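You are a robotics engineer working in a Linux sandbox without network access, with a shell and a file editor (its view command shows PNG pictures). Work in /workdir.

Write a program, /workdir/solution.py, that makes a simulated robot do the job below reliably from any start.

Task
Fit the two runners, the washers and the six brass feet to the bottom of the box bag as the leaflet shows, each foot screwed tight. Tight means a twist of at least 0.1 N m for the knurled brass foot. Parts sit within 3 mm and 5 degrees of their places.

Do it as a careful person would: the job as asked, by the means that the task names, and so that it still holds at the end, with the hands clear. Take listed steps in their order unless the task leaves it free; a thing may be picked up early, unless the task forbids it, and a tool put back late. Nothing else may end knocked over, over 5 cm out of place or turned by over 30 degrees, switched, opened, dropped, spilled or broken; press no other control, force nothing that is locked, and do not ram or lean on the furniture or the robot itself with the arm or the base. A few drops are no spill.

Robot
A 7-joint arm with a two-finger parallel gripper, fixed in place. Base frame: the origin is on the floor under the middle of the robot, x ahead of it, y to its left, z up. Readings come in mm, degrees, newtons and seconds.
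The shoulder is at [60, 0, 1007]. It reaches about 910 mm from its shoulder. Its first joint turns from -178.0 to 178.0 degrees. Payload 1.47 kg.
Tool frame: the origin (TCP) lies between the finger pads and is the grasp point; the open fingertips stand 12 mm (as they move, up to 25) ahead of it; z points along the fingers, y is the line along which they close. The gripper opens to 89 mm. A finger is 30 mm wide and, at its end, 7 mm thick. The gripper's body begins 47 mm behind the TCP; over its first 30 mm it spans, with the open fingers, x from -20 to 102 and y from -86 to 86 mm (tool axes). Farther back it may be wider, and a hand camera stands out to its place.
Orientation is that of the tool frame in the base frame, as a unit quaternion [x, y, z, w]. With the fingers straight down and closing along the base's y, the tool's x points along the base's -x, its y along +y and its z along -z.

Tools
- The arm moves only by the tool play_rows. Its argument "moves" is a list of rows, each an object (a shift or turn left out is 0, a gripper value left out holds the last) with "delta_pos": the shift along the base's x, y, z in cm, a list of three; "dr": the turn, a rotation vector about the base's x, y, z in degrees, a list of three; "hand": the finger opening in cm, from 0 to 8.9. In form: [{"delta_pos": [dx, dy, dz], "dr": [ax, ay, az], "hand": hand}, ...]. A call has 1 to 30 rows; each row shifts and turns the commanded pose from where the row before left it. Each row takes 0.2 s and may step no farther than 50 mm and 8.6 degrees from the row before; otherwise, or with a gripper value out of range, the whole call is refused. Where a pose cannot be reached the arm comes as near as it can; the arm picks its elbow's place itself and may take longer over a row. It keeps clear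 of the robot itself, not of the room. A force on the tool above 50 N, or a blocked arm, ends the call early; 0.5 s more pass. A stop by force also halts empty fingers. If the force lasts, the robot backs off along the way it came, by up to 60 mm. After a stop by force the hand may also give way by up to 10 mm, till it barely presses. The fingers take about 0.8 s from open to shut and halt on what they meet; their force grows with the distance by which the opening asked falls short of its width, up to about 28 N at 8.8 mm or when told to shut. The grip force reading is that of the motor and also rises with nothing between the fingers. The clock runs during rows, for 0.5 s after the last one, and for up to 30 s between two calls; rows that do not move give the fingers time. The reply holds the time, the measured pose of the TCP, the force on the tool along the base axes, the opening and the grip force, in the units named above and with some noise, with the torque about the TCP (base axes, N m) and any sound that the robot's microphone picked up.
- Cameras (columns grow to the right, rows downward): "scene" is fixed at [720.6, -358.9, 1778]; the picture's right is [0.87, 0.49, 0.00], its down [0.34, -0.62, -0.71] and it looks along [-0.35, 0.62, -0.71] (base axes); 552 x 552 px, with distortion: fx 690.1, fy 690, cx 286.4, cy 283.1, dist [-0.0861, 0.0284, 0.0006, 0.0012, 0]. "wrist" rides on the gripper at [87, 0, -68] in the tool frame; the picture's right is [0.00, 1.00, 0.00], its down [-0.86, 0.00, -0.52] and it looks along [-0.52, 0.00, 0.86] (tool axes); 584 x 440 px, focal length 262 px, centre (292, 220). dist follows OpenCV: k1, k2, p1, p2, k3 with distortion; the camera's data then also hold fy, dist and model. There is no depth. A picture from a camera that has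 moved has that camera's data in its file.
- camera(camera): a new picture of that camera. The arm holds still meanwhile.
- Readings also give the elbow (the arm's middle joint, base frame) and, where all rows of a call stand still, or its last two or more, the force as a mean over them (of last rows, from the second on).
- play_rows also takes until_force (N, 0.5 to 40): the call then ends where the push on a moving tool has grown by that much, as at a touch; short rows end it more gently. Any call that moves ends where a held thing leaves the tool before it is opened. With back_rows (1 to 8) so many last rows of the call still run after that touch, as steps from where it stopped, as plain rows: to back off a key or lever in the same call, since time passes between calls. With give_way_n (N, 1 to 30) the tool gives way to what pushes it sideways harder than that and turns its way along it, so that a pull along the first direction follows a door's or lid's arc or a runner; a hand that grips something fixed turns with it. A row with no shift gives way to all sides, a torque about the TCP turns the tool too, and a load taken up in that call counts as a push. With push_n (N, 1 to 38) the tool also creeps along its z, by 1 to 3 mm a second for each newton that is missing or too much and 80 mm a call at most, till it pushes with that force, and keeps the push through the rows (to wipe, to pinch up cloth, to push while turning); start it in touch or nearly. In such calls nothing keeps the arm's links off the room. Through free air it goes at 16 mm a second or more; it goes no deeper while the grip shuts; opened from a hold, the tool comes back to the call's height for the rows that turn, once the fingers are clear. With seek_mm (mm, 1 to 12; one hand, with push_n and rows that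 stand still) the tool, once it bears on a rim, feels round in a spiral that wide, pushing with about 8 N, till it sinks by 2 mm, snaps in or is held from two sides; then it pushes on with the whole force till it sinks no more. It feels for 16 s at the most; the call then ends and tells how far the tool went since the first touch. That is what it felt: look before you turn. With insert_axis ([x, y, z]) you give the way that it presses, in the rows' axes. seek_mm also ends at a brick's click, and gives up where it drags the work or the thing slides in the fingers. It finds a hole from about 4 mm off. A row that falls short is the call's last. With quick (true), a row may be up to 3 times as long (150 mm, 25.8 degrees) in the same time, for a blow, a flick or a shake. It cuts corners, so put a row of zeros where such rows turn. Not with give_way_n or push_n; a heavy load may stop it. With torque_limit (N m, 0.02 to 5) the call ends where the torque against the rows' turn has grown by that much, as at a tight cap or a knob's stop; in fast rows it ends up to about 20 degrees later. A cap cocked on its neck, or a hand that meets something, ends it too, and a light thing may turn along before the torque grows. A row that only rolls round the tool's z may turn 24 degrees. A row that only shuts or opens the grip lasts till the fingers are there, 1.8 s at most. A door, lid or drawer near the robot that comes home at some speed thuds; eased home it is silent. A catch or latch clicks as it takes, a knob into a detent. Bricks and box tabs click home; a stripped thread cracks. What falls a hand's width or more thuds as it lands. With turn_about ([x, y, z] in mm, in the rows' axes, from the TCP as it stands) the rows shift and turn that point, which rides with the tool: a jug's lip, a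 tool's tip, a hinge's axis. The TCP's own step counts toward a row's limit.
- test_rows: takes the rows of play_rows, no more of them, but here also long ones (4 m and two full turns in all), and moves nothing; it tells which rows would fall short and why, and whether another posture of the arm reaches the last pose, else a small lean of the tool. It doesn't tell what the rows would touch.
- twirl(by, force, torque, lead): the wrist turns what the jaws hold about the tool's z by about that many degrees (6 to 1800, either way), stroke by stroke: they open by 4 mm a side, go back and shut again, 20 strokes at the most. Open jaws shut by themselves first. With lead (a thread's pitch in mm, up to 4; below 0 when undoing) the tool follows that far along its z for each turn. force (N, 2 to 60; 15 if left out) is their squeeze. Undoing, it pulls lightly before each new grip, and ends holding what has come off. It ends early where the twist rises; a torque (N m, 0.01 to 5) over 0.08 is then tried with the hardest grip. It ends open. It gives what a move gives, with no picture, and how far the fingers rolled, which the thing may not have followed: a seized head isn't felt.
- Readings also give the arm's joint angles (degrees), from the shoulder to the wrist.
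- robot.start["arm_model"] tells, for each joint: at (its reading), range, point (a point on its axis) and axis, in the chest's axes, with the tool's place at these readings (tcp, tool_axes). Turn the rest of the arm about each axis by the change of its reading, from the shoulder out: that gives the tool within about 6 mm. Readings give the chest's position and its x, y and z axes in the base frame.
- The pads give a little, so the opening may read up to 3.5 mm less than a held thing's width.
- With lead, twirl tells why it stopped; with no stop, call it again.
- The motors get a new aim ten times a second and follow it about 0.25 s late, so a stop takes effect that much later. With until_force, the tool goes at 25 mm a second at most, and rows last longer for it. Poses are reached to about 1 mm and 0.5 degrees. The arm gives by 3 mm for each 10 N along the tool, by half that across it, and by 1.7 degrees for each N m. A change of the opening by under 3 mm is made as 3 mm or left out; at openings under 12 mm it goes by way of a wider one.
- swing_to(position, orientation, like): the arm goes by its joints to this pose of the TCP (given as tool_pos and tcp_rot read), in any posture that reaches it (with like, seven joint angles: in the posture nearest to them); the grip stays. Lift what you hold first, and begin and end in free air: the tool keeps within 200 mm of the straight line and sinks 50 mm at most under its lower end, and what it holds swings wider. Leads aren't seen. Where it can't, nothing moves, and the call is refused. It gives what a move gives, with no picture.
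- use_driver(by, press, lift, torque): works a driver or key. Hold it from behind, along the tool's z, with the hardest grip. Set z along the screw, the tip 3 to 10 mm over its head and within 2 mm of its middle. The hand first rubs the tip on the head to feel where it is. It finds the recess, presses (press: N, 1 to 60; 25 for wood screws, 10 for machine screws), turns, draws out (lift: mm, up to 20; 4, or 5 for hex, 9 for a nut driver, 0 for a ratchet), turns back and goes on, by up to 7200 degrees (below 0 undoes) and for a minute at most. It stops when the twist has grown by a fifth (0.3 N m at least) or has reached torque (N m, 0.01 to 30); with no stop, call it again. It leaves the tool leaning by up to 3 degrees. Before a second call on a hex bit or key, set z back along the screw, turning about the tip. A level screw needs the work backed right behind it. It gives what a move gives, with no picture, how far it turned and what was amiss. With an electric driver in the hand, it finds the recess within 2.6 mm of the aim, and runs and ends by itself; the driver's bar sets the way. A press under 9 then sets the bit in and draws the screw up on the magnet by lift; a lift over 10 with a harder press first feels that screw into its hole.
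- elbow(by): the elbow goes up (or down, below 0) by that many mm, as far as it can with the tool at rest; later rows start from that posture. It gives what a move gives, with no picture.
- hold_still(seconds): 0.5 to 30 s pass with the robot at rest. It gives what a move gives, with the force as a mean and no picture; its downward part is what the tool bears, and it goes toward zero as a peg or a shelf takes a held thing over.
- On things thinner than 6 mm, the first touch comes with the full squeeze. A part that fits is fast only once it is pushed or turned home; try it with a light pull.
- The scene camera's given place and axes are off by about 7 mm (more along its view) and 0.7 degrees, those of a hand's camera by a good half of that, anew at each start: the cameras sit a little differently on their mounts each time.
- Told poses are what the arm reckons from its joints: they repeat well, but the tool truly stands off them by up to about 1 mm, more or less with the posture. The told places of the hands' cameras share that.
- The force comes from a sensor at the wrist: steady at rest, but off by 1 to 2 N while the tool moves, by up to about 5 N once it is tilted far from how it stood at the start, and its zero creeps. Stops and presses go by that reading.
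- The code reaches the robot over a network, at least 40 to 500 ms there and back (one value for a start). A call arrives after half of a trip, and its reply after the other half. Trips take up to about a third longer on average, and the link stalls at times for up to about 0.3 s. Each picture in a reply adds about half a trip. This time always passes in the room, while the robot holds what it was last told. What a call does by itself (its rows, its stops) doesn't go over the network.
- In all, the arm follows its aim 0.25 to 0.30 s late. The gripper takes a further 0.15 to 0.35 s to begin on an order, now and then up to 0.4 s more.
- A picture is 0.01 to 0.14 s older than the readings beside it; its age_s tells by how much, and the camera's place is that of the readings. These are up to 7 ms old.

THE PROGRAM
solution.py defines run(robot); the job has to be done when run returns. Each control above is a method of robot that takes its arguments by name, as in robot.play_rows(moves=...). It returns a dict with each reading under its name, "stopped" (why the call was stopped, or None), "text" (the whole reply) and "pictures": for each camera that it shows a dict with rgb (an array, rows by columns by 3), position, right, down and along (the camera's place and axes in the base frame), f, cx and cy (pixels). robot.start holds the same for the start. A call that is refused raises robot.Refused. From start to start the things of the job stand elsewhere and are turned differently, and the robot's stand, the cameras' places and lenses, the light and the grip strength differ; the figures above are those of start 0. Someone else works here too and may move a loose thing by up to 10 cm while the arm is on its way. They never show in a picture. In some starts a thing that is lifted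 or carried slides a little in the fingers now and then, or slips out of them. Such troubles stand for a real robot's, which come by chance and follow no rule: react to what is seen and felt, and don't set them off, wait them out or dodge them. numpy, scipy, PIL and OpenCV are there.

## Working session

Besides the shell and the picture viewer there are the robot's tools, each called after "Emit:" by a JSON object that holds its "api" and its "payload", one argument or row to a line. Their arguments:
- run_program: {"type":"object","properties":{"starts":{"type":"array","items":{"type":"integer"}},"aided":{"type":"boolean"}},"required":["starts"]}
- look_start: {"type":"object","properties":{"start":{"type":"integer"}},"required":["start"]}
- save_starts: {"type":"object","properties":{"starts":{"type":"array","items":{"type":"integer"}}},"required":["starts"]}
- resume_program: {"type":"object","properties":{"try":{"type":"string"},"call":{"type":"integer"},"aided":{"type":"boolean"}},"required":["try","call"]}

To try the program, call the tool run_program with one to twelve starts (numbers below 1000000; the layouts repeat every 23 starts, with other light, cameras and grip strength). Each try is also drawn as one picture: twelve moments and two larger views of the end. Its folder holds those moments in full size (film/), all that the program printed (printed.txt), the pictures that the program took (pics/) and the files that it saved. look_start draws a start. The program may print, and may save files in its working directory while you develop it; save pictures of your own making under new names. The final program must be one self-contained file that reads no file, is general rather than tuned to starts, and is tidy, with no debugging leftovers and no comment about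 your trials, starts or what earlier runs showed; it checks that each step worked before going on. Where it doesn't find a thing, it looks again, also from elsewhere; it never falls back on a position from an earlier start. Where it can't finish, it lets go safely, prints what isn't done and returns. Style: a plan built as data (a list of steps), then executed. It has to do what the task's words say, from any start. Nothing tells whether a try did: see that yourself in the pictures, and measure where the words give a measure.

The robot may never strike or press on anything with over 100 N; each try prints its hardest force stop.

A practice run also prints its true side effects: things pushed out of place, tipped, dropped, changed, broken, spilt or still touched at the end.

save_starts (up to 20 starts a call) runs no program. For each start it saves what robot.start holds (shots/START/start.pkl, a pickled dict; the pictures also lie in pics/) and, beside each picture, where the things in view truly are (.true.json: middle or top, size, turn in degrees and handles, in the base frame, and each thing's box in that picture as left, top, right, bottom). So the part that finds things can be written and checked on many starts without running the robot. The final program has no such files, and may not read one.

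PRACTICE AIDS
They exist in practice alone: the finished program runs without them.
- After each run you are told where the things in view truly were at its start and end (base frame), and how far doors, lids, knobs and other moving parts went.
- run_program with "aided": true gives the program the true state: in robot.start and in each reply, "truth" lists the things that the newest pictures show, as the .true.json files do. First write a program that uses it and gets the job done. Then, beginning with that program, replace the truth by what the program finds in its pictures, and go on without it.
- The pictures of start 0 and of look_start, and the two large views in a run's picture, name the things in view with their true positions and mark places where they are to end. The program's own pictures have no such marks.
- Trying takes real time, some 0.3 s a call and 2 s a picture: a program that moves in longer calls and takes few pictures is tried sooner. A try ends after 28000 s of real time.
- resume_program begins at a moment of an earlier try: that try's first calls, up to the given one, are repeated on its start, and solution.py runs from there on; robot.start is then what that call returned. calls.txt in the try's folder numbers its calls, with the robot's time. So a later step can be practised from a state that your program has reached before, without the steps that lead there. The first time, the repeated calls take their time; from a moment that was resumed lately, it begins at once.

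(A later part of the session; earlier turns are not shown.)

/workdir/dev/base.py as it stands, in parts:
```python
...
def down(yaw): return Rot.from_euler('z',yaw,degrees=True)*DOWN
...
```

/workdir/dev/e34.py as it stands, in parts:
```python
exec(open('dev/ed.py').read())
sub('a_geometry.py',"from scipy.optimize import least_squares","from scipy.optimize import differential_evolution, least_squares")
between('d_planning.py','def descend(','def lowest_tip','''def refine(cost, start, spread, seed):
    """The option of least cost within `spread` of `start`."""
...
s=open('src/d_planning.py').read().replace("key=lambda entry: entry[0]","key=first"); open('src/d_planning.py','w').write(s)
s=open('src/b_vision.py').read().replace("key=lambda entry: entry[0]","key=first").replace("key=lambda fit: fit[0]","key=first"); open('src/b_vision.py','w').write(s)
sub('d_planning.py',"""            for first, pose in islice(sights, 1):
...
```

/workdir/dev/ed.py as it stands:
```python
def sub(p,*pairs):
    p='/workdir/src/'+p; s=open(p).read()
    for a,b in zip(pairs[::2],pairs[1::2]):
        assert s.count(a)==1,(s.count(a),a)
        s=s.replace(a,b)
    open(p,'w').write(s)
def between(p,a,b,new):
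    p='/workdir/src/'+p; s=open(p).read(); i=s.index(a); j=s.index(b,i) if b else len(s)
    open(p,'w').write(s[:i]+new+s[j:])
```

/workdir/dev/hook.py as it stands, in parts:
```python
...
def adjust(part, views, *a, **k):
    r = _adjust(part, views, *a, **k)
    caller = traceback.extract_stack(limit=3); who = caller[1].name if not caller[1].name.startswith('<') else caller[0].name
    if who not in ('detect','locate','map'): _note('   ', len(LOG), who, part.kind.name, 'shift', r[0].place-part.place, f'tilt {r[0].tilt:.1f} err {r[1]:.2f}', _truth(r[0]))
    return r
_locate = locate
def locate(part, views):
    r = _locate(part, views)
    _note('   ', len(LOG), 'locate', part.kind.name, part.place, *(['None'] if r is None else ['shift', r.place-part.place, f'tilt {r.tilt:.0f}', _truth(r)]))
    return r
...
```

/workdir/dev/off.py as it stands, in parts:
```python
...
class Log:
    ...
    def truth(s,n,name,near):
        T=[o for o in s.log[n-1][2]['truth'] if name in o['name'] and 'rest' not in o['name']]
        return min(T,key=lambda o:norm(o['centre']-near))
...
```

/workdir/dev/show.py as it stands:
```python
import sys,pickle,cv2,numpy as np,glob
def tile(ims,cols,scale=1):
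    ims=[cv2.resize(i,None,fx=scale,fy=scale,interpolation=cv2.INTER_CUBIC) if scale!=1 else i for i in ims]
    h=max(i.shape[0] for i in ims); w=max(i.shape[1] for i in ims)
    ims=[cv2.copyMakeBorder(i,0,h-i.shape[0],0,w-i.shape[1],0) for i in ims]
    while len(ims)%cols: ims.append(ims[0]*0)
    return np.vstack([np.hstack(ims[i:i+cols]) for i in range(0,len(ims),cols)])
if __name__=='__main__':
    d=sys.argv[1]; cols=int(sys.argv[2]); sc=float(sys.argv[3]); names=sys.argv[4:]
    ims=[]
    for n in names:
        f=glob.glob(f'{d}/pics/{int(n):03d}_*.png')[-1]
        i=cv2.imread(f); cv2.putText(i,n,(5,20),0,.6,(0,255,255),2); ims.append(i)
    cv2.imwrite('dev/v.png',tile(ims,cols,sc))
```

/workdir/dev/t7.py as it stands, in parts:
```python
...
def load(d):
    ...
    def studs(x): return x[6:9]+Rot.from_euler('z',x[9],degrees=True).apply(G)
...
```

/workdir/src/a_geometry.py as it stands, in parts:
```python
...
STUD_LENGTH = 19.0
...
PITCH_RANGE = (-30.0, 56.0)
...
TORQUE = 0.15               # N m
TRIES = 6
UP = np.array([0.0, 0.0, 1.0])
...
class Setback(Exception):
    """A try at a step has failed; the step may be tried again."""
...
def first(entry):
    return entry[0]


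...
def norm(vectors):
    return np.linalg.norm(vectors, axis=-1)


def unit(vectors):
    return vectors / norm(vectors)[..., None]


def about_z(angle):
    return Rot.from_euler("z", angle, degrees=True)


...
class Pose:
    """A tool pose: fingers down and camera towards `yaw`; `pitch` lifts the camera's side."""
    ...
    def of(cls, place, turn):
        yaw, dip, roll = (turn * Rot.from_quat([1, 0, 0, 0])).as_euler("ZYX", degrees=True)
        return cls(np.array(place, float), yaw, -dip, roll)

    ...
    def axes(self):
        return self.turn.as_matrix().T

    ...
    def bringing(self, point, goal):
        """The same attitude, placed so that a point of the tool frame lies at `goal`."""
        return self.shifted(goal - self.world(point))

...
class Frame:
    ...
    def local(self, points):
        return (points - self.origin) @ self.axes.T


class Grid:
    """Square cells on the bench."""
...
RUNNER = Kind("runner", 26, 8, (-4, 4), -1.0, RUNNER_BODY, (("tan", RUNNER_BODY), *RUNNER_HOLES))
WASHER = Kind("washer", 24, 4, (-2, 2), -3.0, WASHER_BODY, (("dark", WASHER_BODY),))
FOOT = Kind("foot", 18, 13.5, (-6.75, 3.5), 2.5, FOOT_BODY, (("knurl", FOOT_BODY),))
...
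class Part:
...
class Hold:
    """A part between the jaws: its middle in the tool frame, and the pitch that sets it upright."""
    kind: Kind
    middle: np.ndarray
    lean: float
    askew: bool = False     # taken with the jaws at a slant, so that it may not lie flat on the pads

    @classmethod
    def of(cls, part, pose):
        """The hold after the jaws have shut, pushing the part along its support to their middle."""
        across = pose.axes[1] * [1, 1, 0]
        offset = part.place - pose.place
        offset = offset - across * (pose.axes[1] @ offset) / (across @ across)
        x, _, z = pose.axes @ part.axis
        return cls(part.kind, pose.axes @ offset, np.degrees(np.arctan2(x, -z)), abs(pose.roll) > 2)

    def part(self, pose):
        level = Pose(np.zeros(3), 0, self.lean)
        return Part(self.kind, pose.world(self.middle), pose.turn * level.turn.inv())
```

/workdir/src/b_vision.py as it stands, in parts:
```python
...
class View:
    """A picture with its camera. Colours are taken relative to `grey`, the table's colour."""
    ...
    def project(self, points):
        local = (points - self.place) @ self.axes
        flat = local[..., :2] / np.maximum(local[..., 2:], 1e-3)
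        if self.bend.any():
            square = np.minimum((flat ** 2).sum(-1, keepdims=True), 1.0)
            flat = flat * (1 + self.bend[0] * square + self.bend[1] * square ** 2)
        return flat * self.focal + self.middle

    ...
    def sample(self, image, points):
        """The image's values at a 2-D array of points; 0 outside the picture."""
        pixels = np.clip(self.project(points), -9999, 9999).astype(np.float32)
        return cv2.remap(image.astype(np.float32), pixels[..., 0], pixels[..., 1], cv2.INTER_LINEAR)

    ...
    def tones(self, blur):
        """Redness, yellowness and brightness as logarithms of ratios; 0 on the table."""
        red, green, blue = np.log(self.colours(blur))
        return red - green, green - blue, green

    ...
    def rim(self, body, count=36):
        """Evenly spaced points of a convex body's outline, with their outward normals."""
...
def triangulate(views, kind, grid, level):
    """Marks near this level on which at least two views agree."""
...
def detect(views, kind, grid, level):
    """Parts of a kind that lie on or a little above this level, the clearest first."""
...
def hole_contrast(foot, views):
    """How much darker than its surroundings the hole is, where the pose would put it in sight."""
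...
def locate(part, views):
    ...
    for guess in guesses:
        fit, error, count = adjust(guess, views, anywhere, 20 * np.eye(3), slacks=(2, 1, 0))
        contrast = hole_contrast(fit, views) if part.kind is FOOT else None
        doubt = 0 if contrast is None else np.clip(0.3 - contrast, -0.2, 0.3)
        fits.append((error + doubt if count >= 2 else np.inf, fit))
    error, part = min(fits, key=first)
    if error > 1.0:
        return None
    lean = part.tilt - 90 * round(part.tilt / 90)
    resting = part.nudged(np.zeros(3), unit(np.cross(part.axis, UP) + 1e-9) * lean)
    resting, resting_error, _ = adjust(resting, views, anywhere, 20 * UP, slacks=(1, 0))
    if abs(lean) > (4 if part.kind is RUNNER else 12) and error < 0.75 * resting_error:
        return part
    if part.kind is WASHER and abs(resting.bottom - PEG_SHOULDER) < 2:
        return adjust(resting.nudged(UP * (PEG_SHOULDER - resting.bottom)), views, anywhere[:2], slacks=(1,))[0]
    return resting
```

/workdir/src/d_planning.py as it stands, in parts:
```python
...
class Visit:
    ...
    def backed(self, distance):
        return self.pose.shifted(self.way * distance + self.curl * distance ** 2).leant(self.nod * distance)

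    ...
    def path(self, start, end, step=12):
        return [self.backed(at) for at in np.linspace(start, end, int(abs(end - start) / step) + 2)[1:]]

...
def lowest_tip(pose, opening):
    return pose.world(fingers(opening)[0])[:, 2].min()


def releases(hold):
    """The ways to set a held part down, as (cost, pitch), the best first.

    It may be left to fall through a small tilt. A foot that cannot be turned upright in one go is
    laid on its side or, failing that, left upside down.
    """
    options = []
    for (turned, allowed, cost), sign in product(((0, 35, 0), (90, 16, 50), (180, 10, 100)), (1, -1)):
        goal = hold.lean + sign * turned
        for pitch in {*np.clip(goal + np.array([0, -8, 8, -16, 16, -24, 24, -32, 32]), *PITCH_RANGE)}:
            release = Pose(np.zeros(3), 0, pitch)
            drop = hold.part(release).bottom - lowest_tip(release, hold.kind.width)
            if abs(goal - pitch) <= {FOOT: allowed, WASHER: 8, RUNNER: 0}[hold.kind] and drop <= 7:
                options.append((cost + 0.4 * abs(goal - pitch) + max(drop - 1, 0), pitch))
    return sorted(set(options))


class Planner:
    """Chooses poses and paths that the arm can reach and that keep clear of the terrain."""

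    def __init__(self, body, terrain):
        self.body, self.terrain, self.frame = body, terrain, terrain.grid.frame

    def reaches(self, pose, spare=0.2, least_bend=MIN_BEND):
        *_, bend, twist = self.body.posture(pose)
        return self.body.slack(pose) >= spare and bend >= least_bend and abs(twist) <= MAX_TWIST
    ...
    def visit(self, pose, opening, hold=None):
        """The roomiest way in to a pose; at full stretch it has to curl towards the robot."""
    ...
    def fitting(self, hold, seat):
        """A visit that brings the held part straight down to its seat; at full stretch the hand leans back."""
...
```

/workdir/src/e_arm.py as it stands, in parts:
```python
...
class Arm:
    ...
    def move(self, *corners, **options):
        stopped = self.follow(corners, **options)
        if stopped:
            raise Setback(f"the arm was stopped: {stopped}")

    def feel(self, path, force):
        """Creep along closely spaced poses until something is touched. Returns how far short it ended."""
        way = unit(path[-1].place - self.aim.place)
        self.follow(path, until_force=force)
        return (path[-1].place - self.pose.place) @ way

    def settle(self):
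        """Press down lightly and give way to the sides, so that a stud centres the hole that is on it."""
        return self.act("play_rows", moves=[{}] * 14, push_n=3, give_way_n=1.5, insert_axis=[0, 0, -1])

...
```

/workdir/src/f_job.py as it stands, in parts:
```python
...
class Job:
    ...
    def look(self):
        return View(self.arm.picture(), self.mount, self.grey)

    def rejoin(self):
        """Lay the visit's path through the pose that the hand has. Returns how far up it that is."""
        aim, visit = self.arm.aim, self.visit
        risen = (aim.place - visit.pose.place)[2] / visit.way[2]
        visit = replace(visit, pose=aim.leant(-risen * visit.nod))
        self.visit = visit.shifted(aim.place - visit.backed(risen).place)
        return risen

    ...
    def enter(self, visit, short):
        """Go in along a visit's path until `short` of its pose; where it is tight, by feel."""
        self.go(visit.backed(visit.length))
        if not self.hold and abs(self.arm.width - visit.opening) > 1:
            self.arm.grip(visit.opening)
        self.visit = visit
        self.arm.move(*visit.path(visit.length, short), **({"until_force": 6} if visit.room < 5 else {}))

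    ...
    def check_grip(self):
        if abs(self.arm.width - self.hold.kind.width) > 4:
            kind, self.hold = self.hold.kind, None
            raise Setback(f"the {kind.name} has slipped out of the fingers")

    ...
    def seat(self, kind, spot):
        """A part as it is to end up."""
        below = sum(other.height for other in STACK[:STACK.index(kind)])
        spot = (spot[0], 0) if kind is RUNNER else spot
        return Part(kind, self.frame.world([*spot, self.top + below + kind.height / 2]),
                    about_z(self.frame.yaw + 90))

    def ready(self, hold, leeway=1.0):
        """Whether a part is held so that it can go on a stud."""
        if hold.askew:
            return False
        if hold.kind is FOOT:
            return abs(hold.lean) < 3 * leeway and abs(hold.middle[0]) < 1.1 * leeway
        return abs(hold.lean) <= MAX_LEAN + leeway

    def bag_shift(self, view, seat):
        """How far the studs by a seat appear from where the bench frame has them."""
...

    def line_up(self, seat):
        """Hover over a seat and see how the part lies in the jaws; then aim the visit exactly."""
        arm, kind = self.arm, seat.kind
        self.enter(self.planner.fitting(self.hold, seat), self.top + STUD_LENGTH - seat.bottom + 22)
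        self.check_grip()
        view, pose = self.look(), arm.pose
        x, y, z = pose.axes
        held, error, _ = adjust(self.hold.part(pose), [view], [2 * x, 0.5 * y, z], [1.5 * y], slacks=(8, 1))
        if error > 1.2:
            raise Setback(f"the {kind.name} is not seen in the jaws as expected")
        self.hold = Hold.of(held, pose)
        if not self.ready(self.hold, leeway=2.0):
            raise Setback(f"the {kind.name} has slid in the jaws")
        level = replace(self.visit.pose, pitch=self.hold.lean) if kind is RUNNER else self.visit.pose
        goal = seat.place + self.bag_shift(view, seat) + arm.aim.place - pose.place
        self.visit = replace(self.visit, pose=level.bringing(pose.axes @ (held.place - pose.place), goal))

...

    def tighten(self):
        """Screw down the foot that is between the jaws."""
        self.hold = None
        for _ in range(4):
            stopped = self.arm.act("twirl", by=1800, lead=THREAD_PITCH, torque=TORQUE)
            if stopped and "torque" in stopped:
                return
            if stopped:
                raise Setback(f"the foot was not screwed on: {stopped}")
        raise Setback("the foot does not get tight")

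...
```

View /workdir/dev/v.png

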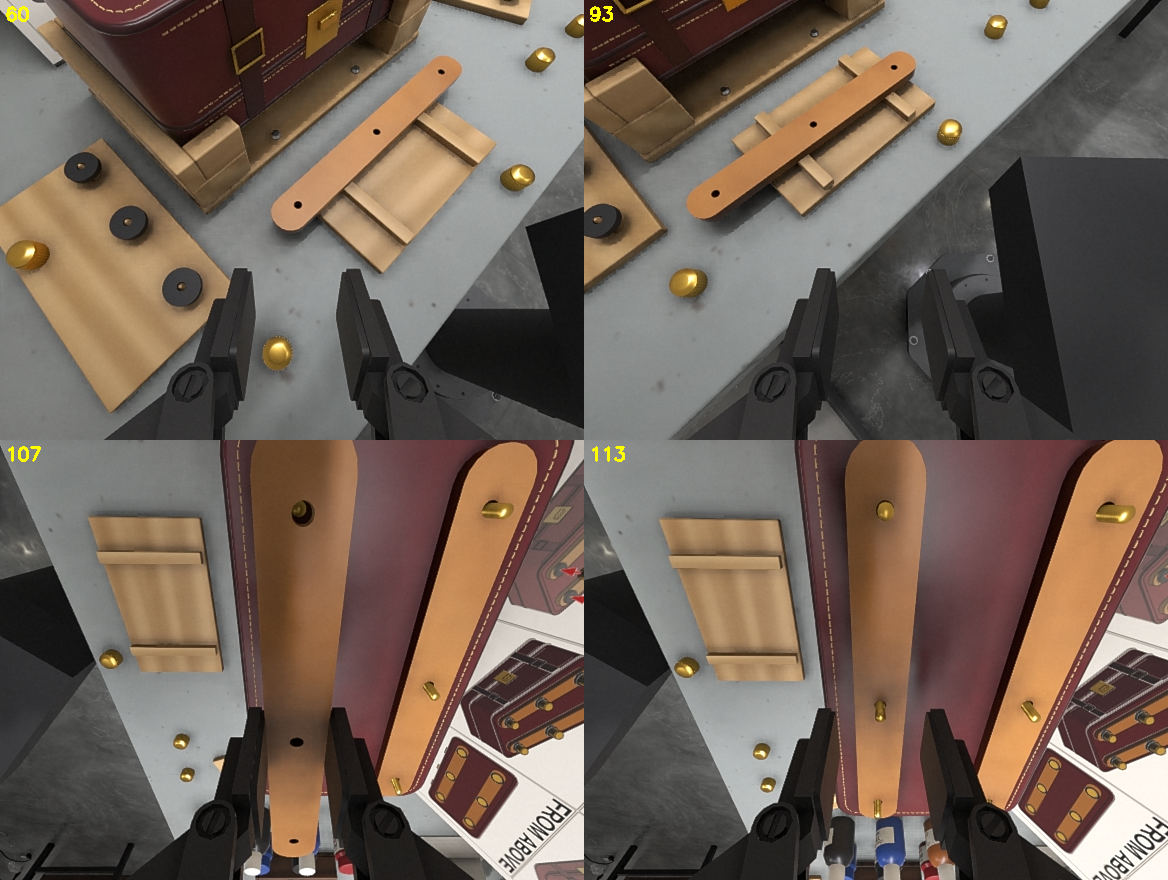

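```bash
cd /workdir; python3 - <<'E'
import re,glob,numpy as np,collections
D=collections.defaultdict(list)
for f in glob.glob('runs/02[79]*/trace.txt'):
    step=None
    for l in open(f):
        if l.startswith('#'): step=' '.join(l.split()[5:7])
        m=re.search(r'line_up (washer|foot) shift \[(.*?)\] tilt (\S+) err (\S+) true-est \[(.*?)\]',l)
        if m:
            t=np.array(m.group(5).split(),float); s=np.array(m.group(2).split(),float)
            if abs(t[2])<10: D[m.group(1),step].append([np.hypot(*s[:2]),s[2],float(m.group(3)),float(m.group(4)),np.hypot(*t[:2]),t[2]])
np.set_printoptions(precision=2,suppress=True,linewidth=200)
for k in sorted(D): a=np.array(D[k]); print(k,len(a),'mean',a.mean(0),'max',np.abs(a).max(0))
E
```

```text
('foot', 'far left') 21 mean [ 0.58 -0.61  0.89   inf  0.84  0.45] max [0.85 1.2  3.8   inf 3.83 3.9 ]
('foot', 'far middle') 20 mean [ 0.65 -0.68  0.42  0.66  0.8   0.89] max [1.87 1.5  1.   0.79 1.55 2.5 ]
('foot', 'far right') 24 mean [ 0.59 -0.86  0.44  0.64  0.74  1.01] max [0.92 4.2  1.2  0.81 1.53 2.5 ]
('foot', 'near left') 15 mean [ 0.49 -0.66  0.32  0.51  0.77  0.73] max [0.81 1.   1.   0.64 1.42 2.1 ]
('foot', 'near middle') 15 mean [ 0.41 -0.63  0.35  0.47  0.64  0.39] max [1.   1.1  0.7  0.57 1.2  1.7 ]
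('foot', 'near right') 15 mean [ 0.37 -0.64  0.29  0.54  0.56  0.65] max [0.85 0.9  0.5  0.67 1.2  1.8 ]
('washer', 'far left') 25 mean [ 0.6  -0.44  1.79  0.66  0.96  0.61] max [ 1.5   1.3  15.4   0.92  2.36  2.3 ]
('washer', 'far middle') 23 mean [ 0.73 -0.39  1.62  0.69  0.94  0.4 ] max [1.98 1.3  6.7  0.92 1.94 1.8 ]
('washer', 'far right') 26 mean [ 0.76 -0.38  1.77  0.64  1.11  0.65] max [1.43 1.1  6.9  1.03 2.08 2.9 ]
('washer', 'near left') 30 mean [ 0.84 -0.4   1.68  0.52  1.    0.77] max [ 3.19  1.1  15.8   1.29  3.28  3.5 ]
('washer', 'near middle') 22 mean [ 0.67 -0.65  0.76  0.41  0.78  0.73] max [1.58 1.2  1.8  0.6  1.41 1.5 ]
('washer', 'near right') 23 mean [ 0.76 -0.5   0.88  0.49  0.95  0.81] max [1.58 1.2  4.8  0.91 2.97 2.4 ]
```

```bash
cd /workdir; cat > dev/t43.py <<'E'
import sys,re; sys.path.insert(0,'dev')
from off import *
C=[]
for f in sorted(glob.glob('runs/02[279]*/trace.txt')):
    name=f.split('/')[1]
    try: L=Log(name)
    except Exception: continue
    for l in L.trace:
        m=re.search(r'(\d+) line_up (washer|foot|runner) shift \[(.*?)\] tilt (\S+) err (\S+) true-est \[(.*?)\] tilt (\d+)',l)
        if m:
            n=int(m.group(1)); pose=L.pose(n); o=L.truth(n,m.group(2),pose.place)
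            prior=np.array(o['centre'])-np.array(m.group(6).split(),float)-np.array(m.group(3).split(),float)
            C.append((name,n,m.group(2),L.log[n-1][2]['picture'],L.mount,L.grey,(pose.place,pose.yaw,pose.pitch,pose.roll),prior,np.array(o['centre'],float),o['tilt']))
pickle.dump(C,open('dev/lineups.pkl','wb')); print(len(C))
E
python3 dev/t43.py
cat > dev/t44.py <<'E'
import sys,re; sys.path.insert(0,'dev')
from off import *
C=[c for c in pickle.load(open('dev/lineups.pkl','rb')) if c[2]=='washer']
R=[];ims=[]
for name,n,kind,pic,mount,grey,pose,prior,true,tilt in C:
    v=View(pic,mount,grey); pose=Pose(*pose); x,y,z=pose.axes; p=Part(WASHER,prior)
    a,ea,_=adjust(p,[v],[2*x,.5*y,z],[1.5*y],slacks=(8,1))
    b,eb,_=adjust(p,[v],[2*x,.5*y,z],[1.5*y],slacks=(1,1))
    R.append([*(pose.axes@(a.place-prior)),a.tilt,ea,*(pose.axes@(b.place-prior)),b.tilt,eb,*(pose.axes@(true-prior)),tilt])
    if (abs(R[-1][0])>1.5 or a.tilt>5 or abs(R[-1][10])>1.8) and norm(true-prior)<10:
        print(name,n,np.round(R[-1],2))
        im=cv2.resize(np.ascontiguousarray(pic['rgb'][260:330,257:327,::-1]),None,fx=4,fy=4,interpolation=cv2.INTER_CUBIC)
        im=(255*(im/255.)**.6).astype(np.uint8)
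        for q,c in((p,(0,255,0)),(a,(0,0,255))):
            for u in v.project(v.rim(q.body)[0]): cv2.circle(im,tuple(np.rint((u-[257,260]+.5)*4).astype(int).tolist()),1,c,-1)
        cv2.putText(im,f'{name} {n}',(3,12),0,.45,(0,255,255),1); ims.append(im)
R=np.array(R); R=R[np.abs(R[:,12])<10]; np.set_printoptions(precision=2); print(len(R),np.median(R,0),R.std(0))
cv2.imwrite('dev/v.png',tile(ims[:20],5))
E
python3 dev/t44.py
```

```text
446
022_start13 222 [-0.7 -0.6  0.1  6.3  1.  -0.7 -0.6  0.1  6.3  1.   0.6 -0.1 -0.5  0. ]
022_start17 147 [-0.9  0.5 -0.   6.9  0.7 -0.9  0.6 -0.1  7.   0.7 -0.5  0.4  0.4  1. ]
027_start13 209 [-0.4 -0.4 -0.2  1.8  0.5 -0.4 -0.4 -0.2  1.8  0.5  2.5  0.4 -2.2  1. ]
027_start16 161 [-0.2 -0.   0.5  1.5  0.5 -0.2 -0.   0.5  1.5  0.5  2.1  0.1 -2.1  2. ]
027_start17 233 [-1.7 -0.1 -0.2 14.8  0.8 -1.7 -0.1 -0.2 14.8  0.8  0.5 -0.4 -2.1 15. ]
027_start17 237 [-1.4  0.1 -0.3 16.   0.9 -1.5  0.1 -0.2 15.9  0.9  0.6 -0.1 -1.9 15. ]
027_start21 117 [-1.6 -0.2  0.4 14.3  0.8 -1.6 -0.2  0.4 14.3  0.8  0.9  0.1 -2.1  7. ]
027_start4 87 [-0.8 -0.1 -0.5  6.9  0.8 -0.8 -0.1 -0.5  6.9  0.8 -0.2  0.5  0.5  0. ]
027_start8 158 [-0.9  0.1  0.1  9.9  0.3 -1.   0.1  0.1 10.   0.3  0.4  0.1 -0.5 10. ]
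029_start13 99 [-1.3 -0.6 -0.1  8.7  0.9 -1.3 -0.6 -0.1  8.7  0.9  0.2  0.2 -0.7  0. ]
029_start13 120 [-1.9 -0.5 -0.3  6.9  0.9 -1.9 -0.5 -0.2  6.   0.7 -0.2  0.3 -0.4  0. ]
029_start13 141 [-1.3 -0.5  0.5  7.   0.9 -1.3 -0.5  0.5  7.   0.9  0.2  0.5  0.3  0. ]
029_start13 162 [-3.  -0.2 -0.2  1.2  0.7 -3.2 -0.1  0.1  2.6  0.8  0.1 -0.  -3.5  0. ]
029_start17 146 [-1.1  0.  -0.   6.1  0.9 -1.2  0.   0.   6.3  0.8 -0.   0.1  0.2  0. ]
029_start17 167 [-0.8  0.1  0.2  6.7  0.9 -0.8  0.1  0.2  6.7  0.9  0.8 -0.3  0.6  0. ]
029_start18 208 [-1.6 -0.   0.4  2.2  0.4 -1.6 -0.   0.4  2.2  0.4 -1.1 -0.3 -0.5  0. ]
029_start21 164 [-1.4 -0.1  0.1  6.7  0.8 -1.6 -0.1  0.2  6.8  0.8 -0.3  0.6  0.3  1. ]
029_start4 122 [-0.9  0.  -0.5  6.2  0.6 -0.8 -0.  -0.7  6.3  0.7 -0.1 -0.2  0.4  0. ]
029_start6 155 [-1.5 -0.1  0.6  5.3  0.8 -1.5 -0.1  0.6  5.3  0.8 -0.3  0.1  0.2  0. ]
213 [-0.64  0.01  0.43  0.46  0.55 -0.64  0.01  0.43  0.46  0.55  0.01  0.18 -0.1   0.  ] [0.39 0.22 0.33 2.33 0.18 0.4  0.22 0.32 2.33 0.18 0.64 0.39 0.59 1.75]
```

View /workdir/dev/v.png

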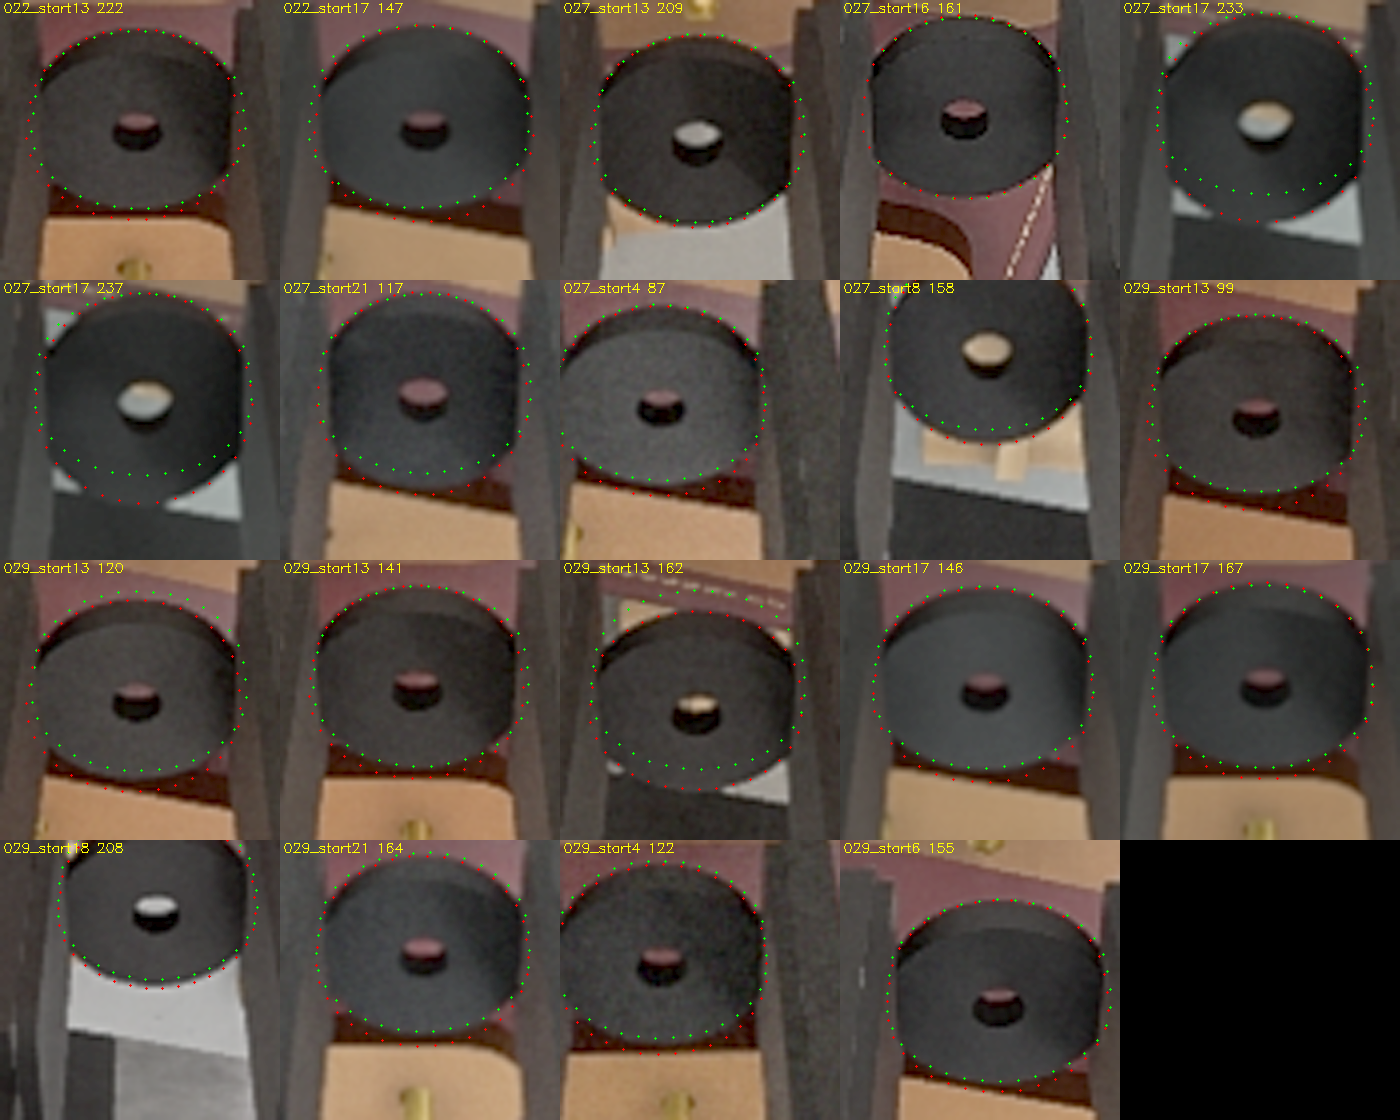

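```bash
cd /workdir; cat > dev/t45.py <<'E'
import sys,re; sys.path.insert(0,'dev')
from off import *
np.set_printoptions(precision=2)
for K in (WASHER,FOOT,RUNNER):
    C=[c for c in pickle.load(open('dev/lineups.pkl','rb')) if c[2]==K.name and norm(c[7]-c[8])<10]
    R={}
    for name,n,kind,pic,mount,grey,pose,prior,true,tilt in C:
        v=View(pic,mount,grey); pose=Pose(*pose); x,y,z=pose.axes; p=Part(K,prior,about_z(pose.yaw))
        los=unit(prior-v.place); ac=np.cross(los,y)
        for key,sh in (('old',[2*x,.5*y,z]),('los.1',[2*ac,.5*y,.1*los]),('los.25',[2*ac,.5*y,.25*los]),('los.5',[2*ac,.5*y,.5*los])):
            a,ea,_=adjust(p,[v],sh,[1.5*y],slacks=(8,1))
            if ea<1.2: R.setdefault(key,[]).append([*(pose.axes@(a.place-true)),a.tilt-(tilt if tilt<90 else 180-tilt),(a.place-prior)@ac])
    for key,r in R.items():
        r=np.array(r); print(K.name,key,len(r),len(C),'mean',r.mean(0),'sd',r.std(0),'max',np.abs(r).max(0),'n|ac|>1.5',(np.abs(r[:,4])>1.5).sum())
E
python3 dev/t45.py
```

```text
washer old 213 213 mean [-0.66 -0.19  0.61  0.69  0.16] sd [0.71 0.4  0.61 1.85 0.36] max [ 3.24  1.4   3.48 12.88  2.22] n|ac|>1.5 2
washer los.1 213 213 mean [-0.13 -0.19  0.06  0.72  0.18] sd [0.69 0.41 0.54 1.7  0.37] max [2.78 1.38 2.42 7.6  2.23] n|ac|>1.5 2
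washer los.25 213 213 mean [-0.14 -0.19  0.07  0.72  0.18] sd [0.69 0.41 0.54 1.7  0.37] max [2.78 1.38 2.43 7.57 2.23] n|ac|>1.5 2
washer los.5 213 213 mean [-0.18 -0.19  0.11  0.72  0.17] sd [0.69 0.41 0.54 1.69 0.37] max [2.78 1.39 2.45 7.6  2.23] n|ac|>1.5 2
foot old 154 155 mean [-0.2  -0.05  0.69 -0.4  -0.15] sd [0.58 0.46 0.69 1.87 0.48] max [1.52 1.33 2.85 9.   3.28] n|ac|>1.5 3
foot los.1 154 155 mean [ 0.36 -0.04  0.1  -0.41 -0.14] sd [0.58 0.47 0.72 1.87 0.48] max [2.51 1.32 2.2  9.   3.19] n|ac|>1.5 3
foot los.25 154 155 mean [ 0.35 -0.04  0.11 -0.41 -0.14] sd [0.58 0.47 0.72 1.87 0.48] max [2.5  1.31 2.22 8.99 3.2 ] n|ac|>1.5 3
foot los.5 154 155 mean [ 0.31 -0.04  0.16 -0.41 -0.14] sd [0.58 0.47 0.72 1.87 0.48] max [2.47 1.31 2.26 9.   3.2 ] n|ac|>1.5 3
runner old 72 72 mean [ 0.16  0.   -0.11  0.05 -0.11] sd [0.47 0.48 0.66 0.33 0.62] max [1.83 1.1  1.56 0.96 2.57] n|ac|>1.5 4
runner los.1 72 72 mean [ 0.16  0.   -0.1   0.05 -0.11] sd [0.46 0.48 0.66 0.33 0.6 ] max [1.78 1.1  1.47 0.98 2.53] n|ac|>1.5 4
runner los.25 72 72 mean [ 0.16  0.   -0.1   0.05 -0.11] sd [0.47 0.49 0.66 0.33 0.61] max [1.81 1.11 1.52 0.97 2.55] n|ac|>1.5 4
runner los.5 72 72 mean [ 0.16  0.   -0.11  0.05 -0.11] sd [0.47 0.48 0.66 0.32 0.62] max [1.82 1.11 1.55 0.95 2.56] n|ac|>1.5 4
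```

```bash
cd /workdir; cat dev/ed.py; python3 - <<'E'
import sys; sys.path.insert(0,'dev')
from ed import *
between('f_job','    def line_up(self, seat):','    def tighten(self):','''    def sight_hold(self):
        """See how the part lies in the jaws now. Returns the picture, and the part as it shows there."""
        self.check_grip()
        view, pose = self.look(), self.arm.pose
        expected = self.hold.part(pose)
        sight, across = unit(expected.place - view.place), pose.axes[1]
        held, error, _ = adjust(expected, [view], [2 * np.cross(sight, across), 0.5 * across, 0.5 * sight],
                                [1.5 * across], slacks=(8, 1))
        if error <= 1.2:
            self.hold = Hold.of(held, pose)
        self.hold = replace(self.hold, askew=error > 1.2 or norm(held.place - expected.place) > 3)
        return view, held

    def line_up(self, seat):
        """Hover over a seat and aim the visit exactly, by a picture of the held part and the studs."""
        arm, kind = self.arm, seat.kind
        self.enter(self.planner.fitting(self.hold, seat), self.top + STUD_LENGTH - seat.bottom + 22)
        view, held = self.sight_hold()
        if not self.ready(self.hold, leeway=2.0):
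            raise Setback(f"the {kind.name} has slid in the jaws")
        level = replace(self.visit.pose, pitch=self.hold.lean) if kind is RUNNER else self.visit.pose
        goal = seat.place + self.bag_shift(view, seat) + arm.aim.place - arm.pose.place
        self.visit = replace(self.visit, pose=level.bringing(arm.pose.axes @ (held.place - arm.pose.place), goal))

    def lower(self, seat):
        """Put the held part on its stud, as far as it goes without force."""
        kind, entry = seat.kind, self.top + STUD_LENGTH - seat.bottom
        self.line_up(seat)
        self.arm.move(self.visit.backed(entry + 6), step=12)
        self.arm.feel(self.visit.path(entry + 6, -2, 1), 3)
        if self.rejoin() < entry - 0.3:
            self.arm.settle()
        self.check_grip()
        if self.rejoin() > (3.5 if kind is RUNNER else entry - 0.8):
            raise Setback(f"the {kind.name} does not go on its stud")
        if kind is WASHER:
            self.sight_hold()
            if not self.ready(self.hold, leeway=10.0):
                raise Setback("the washer has tipped over on its stud")

''')
sub('a_geometry','    askew: bool = False     # taken with the jaws at a slant, so that it may not lie flat on the pads','    askew: bool = False     # taken with the jaws at a slant or slid since, so that its pose is in doubt',
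 'TRIES = 6','TRIES = 9')
between('d_planning','def releases(hold):','class Planner:','''def releases(hold):
    """The ways to set a held part down, as (cost, pitch), the best first.

    It may be left to fall through some tilt. A foot that cannot be turned upright in one go is
    laid on its side or, failing that, left upside down.
    """
    rests = {RUNNER: [(0, 0, 0)], WASHER: [(0, 62, 0)], FOOT: [(0, 35, 0), (90, 16, 50), (180, 10, 100)]}
    options = []
    for turned, allowed, cost in rests[hold.kind]:
        for goal in {hold.lean + turned, hold.lean - turned}:
            pitches = np.unique(np.clip(goal + np.arange(-64, 65, 8), *PITCH_RANGE))
            for pitch in pitches[np.abs(goal - pitches) <= allowed + 1e-6]:
                release = Pose(np.zeros(3), 0, pitch)
                drop = hold.part(release).bottom - lowest_tip(release, hold.kind.width)
                if drop <= 7:
                    options.append((cost + 0.4 * abs(goal - pitch) + max(drop - 1, 0), pitch))
    return sorted(options)


''')
between('b_vision','def locate(part, views):','    lean = part.tilt - 90','''def attitudes(part):
    """The ways in which a loose part may lie, the likeliest first."""
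    if part.kind is RUNNER:
        return [part]
    others = product([90], range(0, 360, 60)) if part.kind is FOOT else product((45, 90), range(0, 360, 45))
    return [replace(part, turn=Rot.from_euler("yz", angles, degrees=True))
            for angles in [(0, 0), *[(180, 0)] * (part.kind is FOOT), *others]]


def locate(rough, views):
    """A part's exact pose from two or more views, or None if they do not show it there."""
    anywhere, fits = 10 * np.eye(3), []
    for guess in attitudes(rough):
        guess = adjust(guess, views, anywhere, 10 * UP, slacks=(6,))[0]
        fit, error, count = adjust(guess, views, anywhere, 20 * np.eye(3), slacks=(2, 1, 0))
        contrast = hole_contrast(fit, views) if rough.kind is FOOT else None
        doubt = 0 if contrast is None else np.clip(0.3 - contrast, -0.2, 0.3)
        fits.append((error + doubt if count >= 2 and norm(fit.place - rough.place) < 13 else np.inf, fit))
        if rough.kind is WASHER and fits[-1][0] < 0.5:
            break
    error, part = min(fits, key=first)
    if error > 1.0:
        return None
    if part.kind is WASHER and part.tilt > 90:
        part = replace(part, turn=part.turn * Rot.from_quat([1, 0, 0, 0]))
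''')
E
cat > dev/t46.py <<'E'
import sys,re; sys.path.insert(0,'dev')
from off import *
np.set_printoptions(precision=2)
R={}
for f in sorted(glob.glob(sys.argv[1]+'/trace.txt')):
    name=f.split('/')[1]; L=Log(name)
    for l in L.trace:
        m=re.search(r'(\d+) locate (washer|foot) \[(.*?)\] (.*)',l)
        if not m: continue
        n=int(m.group(1)); K={'washer':WASHER,'foot':FOOT}[m.group(2)]; rough=Part(K,np.array(m.group(3).split(),float))
        cams=[i+1 for i,(nm,a,r) in enumerate(L.log[:n]) if nm=='camera'][-2:]
        t0=time.time(); p=locate(rough,[L.view(c) for c in cams]); dt=time.time()-t0
        try: o=L.truth(n,K.name,rough.place)
        except Exception: continue
        there=norm(o['centre']-rough.place)<13
        if p is None:
            if there or 'None' not in l: print(name,n,K.name,'None; true',np.array(o['centre'])-rough.place,o['tilt'],'| was',m.group(4)[:90])
            continue
        d=o['centre']-p.place; R.setdefault(K.name,[]).append([*d,dt])
        if norm(d)>2.2 or abs(p.tilt-o['tilt'])>12 or 'None' in l: print(name,n,K.name,d,round(p.tilt),o['tilt'],'| was',m.group(4)[:90])
for k,r in R.items(): r=np.array(r); print(k,len(r),r.mean(0),r.std(0))
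E
python3 dev/t46.py 'runs/029*' > dev/o1.txt & python3 dev/t46.py 'runs/027*' > dev/o2.txt; wait; cat dev/o1.txt dev/o2.txt
```

```text
def sub(p,*pairs):
    p='/workdir/src/'+p; s=open(p).read()
    for a,b in zip(pairs[::2],pairs[1::2]):
        assert s.count(a)==1,(s.count(a),a)
        s=s.replace(a,b)
    open(p,'w').write(s)
def between(p,a,b,new):
    p='/workdir/src/'+p; s=open(p).read(); i=s.index(a); j=s.index(b,i) if b else len(s)
    open(p,'w').write(s[:i]+new+s[j:])
029_start13 174 washer None; true [1.9 4.1 6.9] 46 | was None
washer 73 [ 0.11 -0.04  0.02  0.03] [0.62 0.48 0.13 0.  ]
foot 82 [-0.04 -0.02  0.27  0.14] [0.5  0.45 0.66 0.01]
027_start17 486 foot [-0.05  0.32 -1.43] 168 180 | was shift [-0.7  0.2 -3.1] tilt 180 true-est [-0.   0.1 -1.1] tilt 180
027_start17 536 foot None; true [ 4.9 -4.7 -0.6] 0 | was shift [ 4.9 -5.1  0.2] tilt 0 true-est [-0.   0.4 -0.8] tilt 0
027_start7 304 foot [0.26 0.8  2.08] 0 0 | was shift [ 0.5 -0.6 -1.7] tilt 0 true-est [0.2 0.8 2.2] tilt 0
washer 67 [ 0.2   0.1  -0.01  0.03] [0.56 0.43 0.08 0.  ]
foot 69 [ 0.16  0.07 -0.01  0.14] [0.46 0.42 0.68 0.01]Traceback (most recent call last):
  File "<stdin>", line 3, in <module>
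  File "/workdir/dev/ed.py", line 8, in between
    p='/workdir/src/'+p; s=open(p).read(); i=s.index(a); j=s.index(b,i) if b else len(s)
                           ~~~~^^^
FileNotFoundError: [Errno 2] No such file or directory: '/workdir/src/f_job'
```

```bash
cd /workdir; sed -i "s#p='/workdir/src/'+p;#p='/workdir/src/'+p.replace('.py','')+'.py';#" dev/ed.py; python3 - <<'E'
import sys; sys.path.insert(0,'dev')
from ed import *
between('f_job','    def line_up(self, seat):','    def tighten(self):','''    def sight_hold(self):
        """See how the part lies in the jaws now. Returns the picture, and the part as it shows there."""
        self.check_grip()
        view, pose = self.look(), self.arm.pose
        expected = self.hold.part(pose)
        sight, across = unit(expected.place - view.place), pose.axes[1]
        held, error, _ = adjust(expected, [view], [2 * np.cross(sight, across), 0.5 * across, 0.5 * sight],
                                [1.5 * across], slacks=(8, 1))
        if error <= 1.2:
            self.hold = Hold.of(held, pose)
        self.hold = replace(self.hold, askew=error > 1.2 or norm(held.place - expected.place) > 3)
        return view, held

    def line_up(self, seat):
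        """Hover over a seat and aim the visit exactly, by a picture of the held part and the studs."""
        arm, kind = self.arm, seat.kind
        self.enter(self.planner.fitting(self.hold, seat), self.top + STUD_LENGTH - seat.bottom + 22)
        view, held = self.sight_hold()
        if not self.ready(self.hold, leeway=2.0):
            raise Setback(f"the {kind.name} has slid in the jaws")
        level = replace(self.visit.pose, pitch=self.hold.lean) if kind is RUNNER else self.visit.pose
        goal = seat.place + self.bag_shift(view, seat) + arm.aim.place - arm.pose.place
        self.visit = replace(self.visit, pose=level.bringing(arm.pose.axes @ (held.place - arm.pose.place), goal))

    def lower(self, seat):
        """Put the held part on its stud, as far as it goes without force."""
        kind, entry = seat.kind, self.top + STUD_LENGTH - seat.bottom
        self.line_up(seat)
        self.arm.move(self.visit.backed(entry + 6), step=12)
        self.arm.feel(self.visit.path(entry + 6, -2, 1), 3)
        if self.rejoin() < entry - 0.3:
            self.arm.settle()
        self.check_grip()
        if self.rejoin() > (3.5 if kind is RUNNER else entry - 0.8):
            raise Setback(f"the {kind.name} does not go on its stud")
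        if kind is WASHER:
            self.sight_hold()
            if not self.ready(self.hold, leeway=10.0):
                raise Setback("the washer has tipped over on its stud")

''')
sub('a_geometry','    askew: bool = False     # taken with the jaws at a slant, so that it may not lie flat on the pads','    askew: bool = False     # taken with the jaws at a slant or slid since, so that its pose is in doubt',
 'TRIES = 6','TRIES = 9')
between('d_planning','def releases(hold):','class Planner:','''def releases(hold):
    """The ways to set a held part down, as (cost, pitch), the best first.

    It may be left to fall through some tilt. A foot that cannot be turned upright in one go is
    laid on its side or, failing that, left upside down.
    """
    rests = {RUNNER: [(0, 0, 0)], WASHER: [(0, 62, 0)], FOOT: [(0, 35, 0), (90, 16, 50), (180, 10, 100)]}
    options = []
    for turned, allowed, cost in rests[hold.kind]:
        for goal in {hold.lean + turned, hold.lean - turned}:
            pitches = np.unique(np.clip(goal + np.arange(-64, 65, 8), *PITCH_RANGE))
            for pitch in pitches[np.abs(goal - pitches) <= allowed + 1e-6]:
                release = Pose(np.zeros(3), 0, pitch)
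                drop = hold.part(release).bottom - lowest_tip(release, hold.kind.width)
                if drop <= 7:
                    options.append((cost + 0.4 * abs(goal - pitch) + max(drop - 1, 0), pitch))
    return sorted(options)


''')
between('b_vision','def locate(part, views):','    lean = part.tilt - 90','''def attitudes(part):
    """The ways in which a loose part may lie, the likeliest first."""
    if part.kind is RUNNER:
        return [part]
    others = ([(180, 0), *product([90], range(0, 360, 60))] if part.kind is FOOT
              else product((45, 90), range(0, 360, 45)))
    return [replace(part, turn=Rot.from_euler("yz", angles, degrees=True)) for angles in [(0, 0), *others]]


def locate(rough, views):
    """A part's exact pose from two or more views, or None if they do not show it there."""
    anywhere, fits = 10 * np.eye(3), []
    for guess in attitudes(rough):
        guess = adjust(guess, views, anywhere, 10 * UP, slacks=(6,))[0]
        fit, error, count = adjust(guess, views, anywhere, 20 * np.eye(3), slacks=(2, 1, 0))
        contrast = hole_contrast(fit, views) if rough.kind is FOOT else None
        doubt = 0 if contrast is None else np.clip(0.3 - contrast, -0.2, 0.3)
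        fits.append((error + doubt if count >= 2 and norm(fit.place - rough.place) < 13 else np.inf, fit))
        if rough.kind is WASHER and fits[-1][0] < 0.5:
            break
    error, part = min(fits, key=first)
    if error > 1.0:
        return None
    if part.kind is WASHER and part.tilt > 90:
        part = replace(part, turn=part.turn * Rot.from_quat([1, 0, 0, 0]))
''')
E
python3 dev/t46.py 'runs/029*' > dev/o1.txt & python3 dev/t46.py 'runs/027*' > dev/o2.txt; wait; cat dev/o1.txt dev/o2.txt
```

```text
029_start13 174 washer [-0.01  0.05 -0.02] 45 46 | was None
washer 74 [ 0.11 -0.04  0.02  0.03] [0.62 0.48 0.13 0.  ]
foot 82 [-0.04 -0.02  0.27  0.15] [0.5  0.45 0.66 0.01]
027_start17 486 foot [-0.01  0.3  -1.48] 168 180 | was shift [-0.7  0.2 -3.1] tilt 180 true-est [-0.   0.1 -1.1] tilt 180
027_start17 536 foot [-0.59 -0.35  0.46] 90 0 | was shift [ 4.9 -5.1  0.2] tilt 0 true-est [-0.   0.4 -0.8] tilt 0
027_start7 304 foot [0.22 0.81 2.15] 0 0 | was shift [ 0.5 -0.6 -1.7] tilt 0 true-est [0.2 0.8 2.2] tilt 0
washer 67 [ 0.2   0.1  -0.01  0.03] [0.56 0.43 0.08 0.  ]
foot 70 [ 0.15  0.07 -0.01  0.16] [0.47 0.43 0.68 0.01]
```

```bash
cd /workdir; python3 - <<'E'
import sys; sys.path.insert(0,'dev')
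from ed import *
sub('b_vision','guess = adjust(guess, views, anywhere, 10 * UP, slacks=(6,))[0]','guess = adjust(guess, views, anywhere, 10 * UP, slacks=(10,))[0]')
E
python3 dev/t46.py 'runs/029*' > dev/o1.txt & python3 dev/t46.py 'runs/02[27]*' > dev/o2.txt; wait; cat dev/o1.txt dev/o2.txt
cat > dev/t47.py <<'E'
import sys,re; sys.path.insert(0,'dev')
from off import *
L=Log(sys.argv[1])
for k,n in enumerate([int(l.split()[1]) for l in L.trace if l.startswith('    map ')]):
    if k==0: continue
    cams=[i+1 for i,(name,a,r) in enumerate(L.log[:n]) if name=='camera'][-7:]
    V=[L.view(i) for i in cams]; bag=Grid(L.frame,(-130,130),(-190,190),1.5)
    print(n,'marks',[L.frame.local(m).round() for m in triangulate(V,WASHER,bag,L.top+10)],'det',len(detect(V,WASHER,bag,L.top)))
    print('   true',[(L.frame.local(np.array(o['centre'])).round(),o['tilt']) for o in L.log[n-1][2]['truth'] if 'washer' in o['name'] and o['centre'][2]>850])
E
python3 dev/t47.py 029_start13 | head -8
```

```text
029_start13 174 washer [-0.01  0.14  0.1 ] 44 46 | was None
washer 74 [ 0.11 -0.04  0.02  0.03] [0.62 0.48 0.13 0.  ]
foot 82 [-0.04 -0.02  0.27  0.16] [0.5  0.45 0.66 0.01]
027_start17 486 foot [-0.01  0.3  -1.48] 168 180 | was shift [-0.7  0.2 -3.1] tilt 180 true-est [-0.   0.1 -1.1] tilt 180
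027_start7 304 foot [0.22 0.81 2.15] 0 0 | was shift [ 0.5 -0.6 -1.7] tilt 0 true-est [0.2 0.8 2.2] tilt 0
washer 127 [ 0.09 -0.07 -0.    0.03] [0.54 0.51 0.06 0.  ]
foot 144 [ 0.03 -0.1  -0.    0.16] [0.5  0.47 0.63 0.01]
195 marks [array([ 37.,   0., 873.]), array([ 37., -84., 873.]), array([ 37.,  86., 873.])] det 3
   true [(array([ 36.,   0., 873.]), 0), (array([ 38., -85., 873.]), 0), (array([-33.,  87., 880.]), 46), (array([ 36.,  85., 873.]), 0)]
244 marks [array([ 38.,   1., 873.]), array([ 38., -84., 873.])] det 2
   true [(array([ 39.,   1., 873.]), 0), (array([-19.,  88., 872.]), 15), (array([ 38., -84., 873.]), 0), (array([-10.,  88., 865.]), 0), (array([ 39.,  86., 873.]), 0)]
291 marks [array([ 38.,  86., 873.])] det 1
   true [(array([ 39.,   1., 873.]), 0), (array([-17.,  89., 872.]), 14), (array([ 38., -84., 873.]), 0), (array([ -9.,  89., 865.]), 0), (array([ 39.,  86., 873.]), 0), (array([-36.,  85., 876.]), 16)]
312 marks [array([ 38.,   2., 873.]), array([ 39., -83., 874.])] det 2
   true [(array([ 39.,   1., 873.]), 0), (array([-17.,  89., 872.]), 14), (array([ 38., -84., 873.]), 0), (array([ -9.,  89., 865.]), 0), (array([ 39.,  86., 873.]), 0), (array([-36.,  85., 876.]), 16)]
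```

```bash
cd /workdir; cat > dev/t48.py <<'E'
import sys,re; sys.path.insert(0,'dev')
from off import *
ims=[]
for name,k in eval(sys.argv[1]):
    L=Log(name); n=[int(l.split()[1]) for l in L.trace if l.startswith('    map ')][k]
    cams=[i+1 for i,(nm,a,r) in enumerate(L.log[:n]) if nm=='camera'][-7:]
    V=[L.view(i) for i in cams]; g=Grid(L.frame,(-80,80),(-130,130),1.2); P=g.points+UP*(L.top+10)
    ims+=[np.clip(v.sample(v.rgb,P)[...,::-1],0,255).astype(np.uint8) for v in V]
    def cue(v):
        redness,yellowness,light=v.tones(0.8)
        return (redness<0.17)&(light<-0.35)&(yellowness<0.25)
    ims+=[np.dstack([(v.sample(cue(v),P)*255).astype(np.uint8)]*3) for v in V]
cv2.imwrite('dev/v.png',tile(ims,7))
E
python3 dev/t48.py "[('029_start13',1),('029_start13',3),('029_start16',1),('029_start22',1)]"
```

```text
(no output)
```

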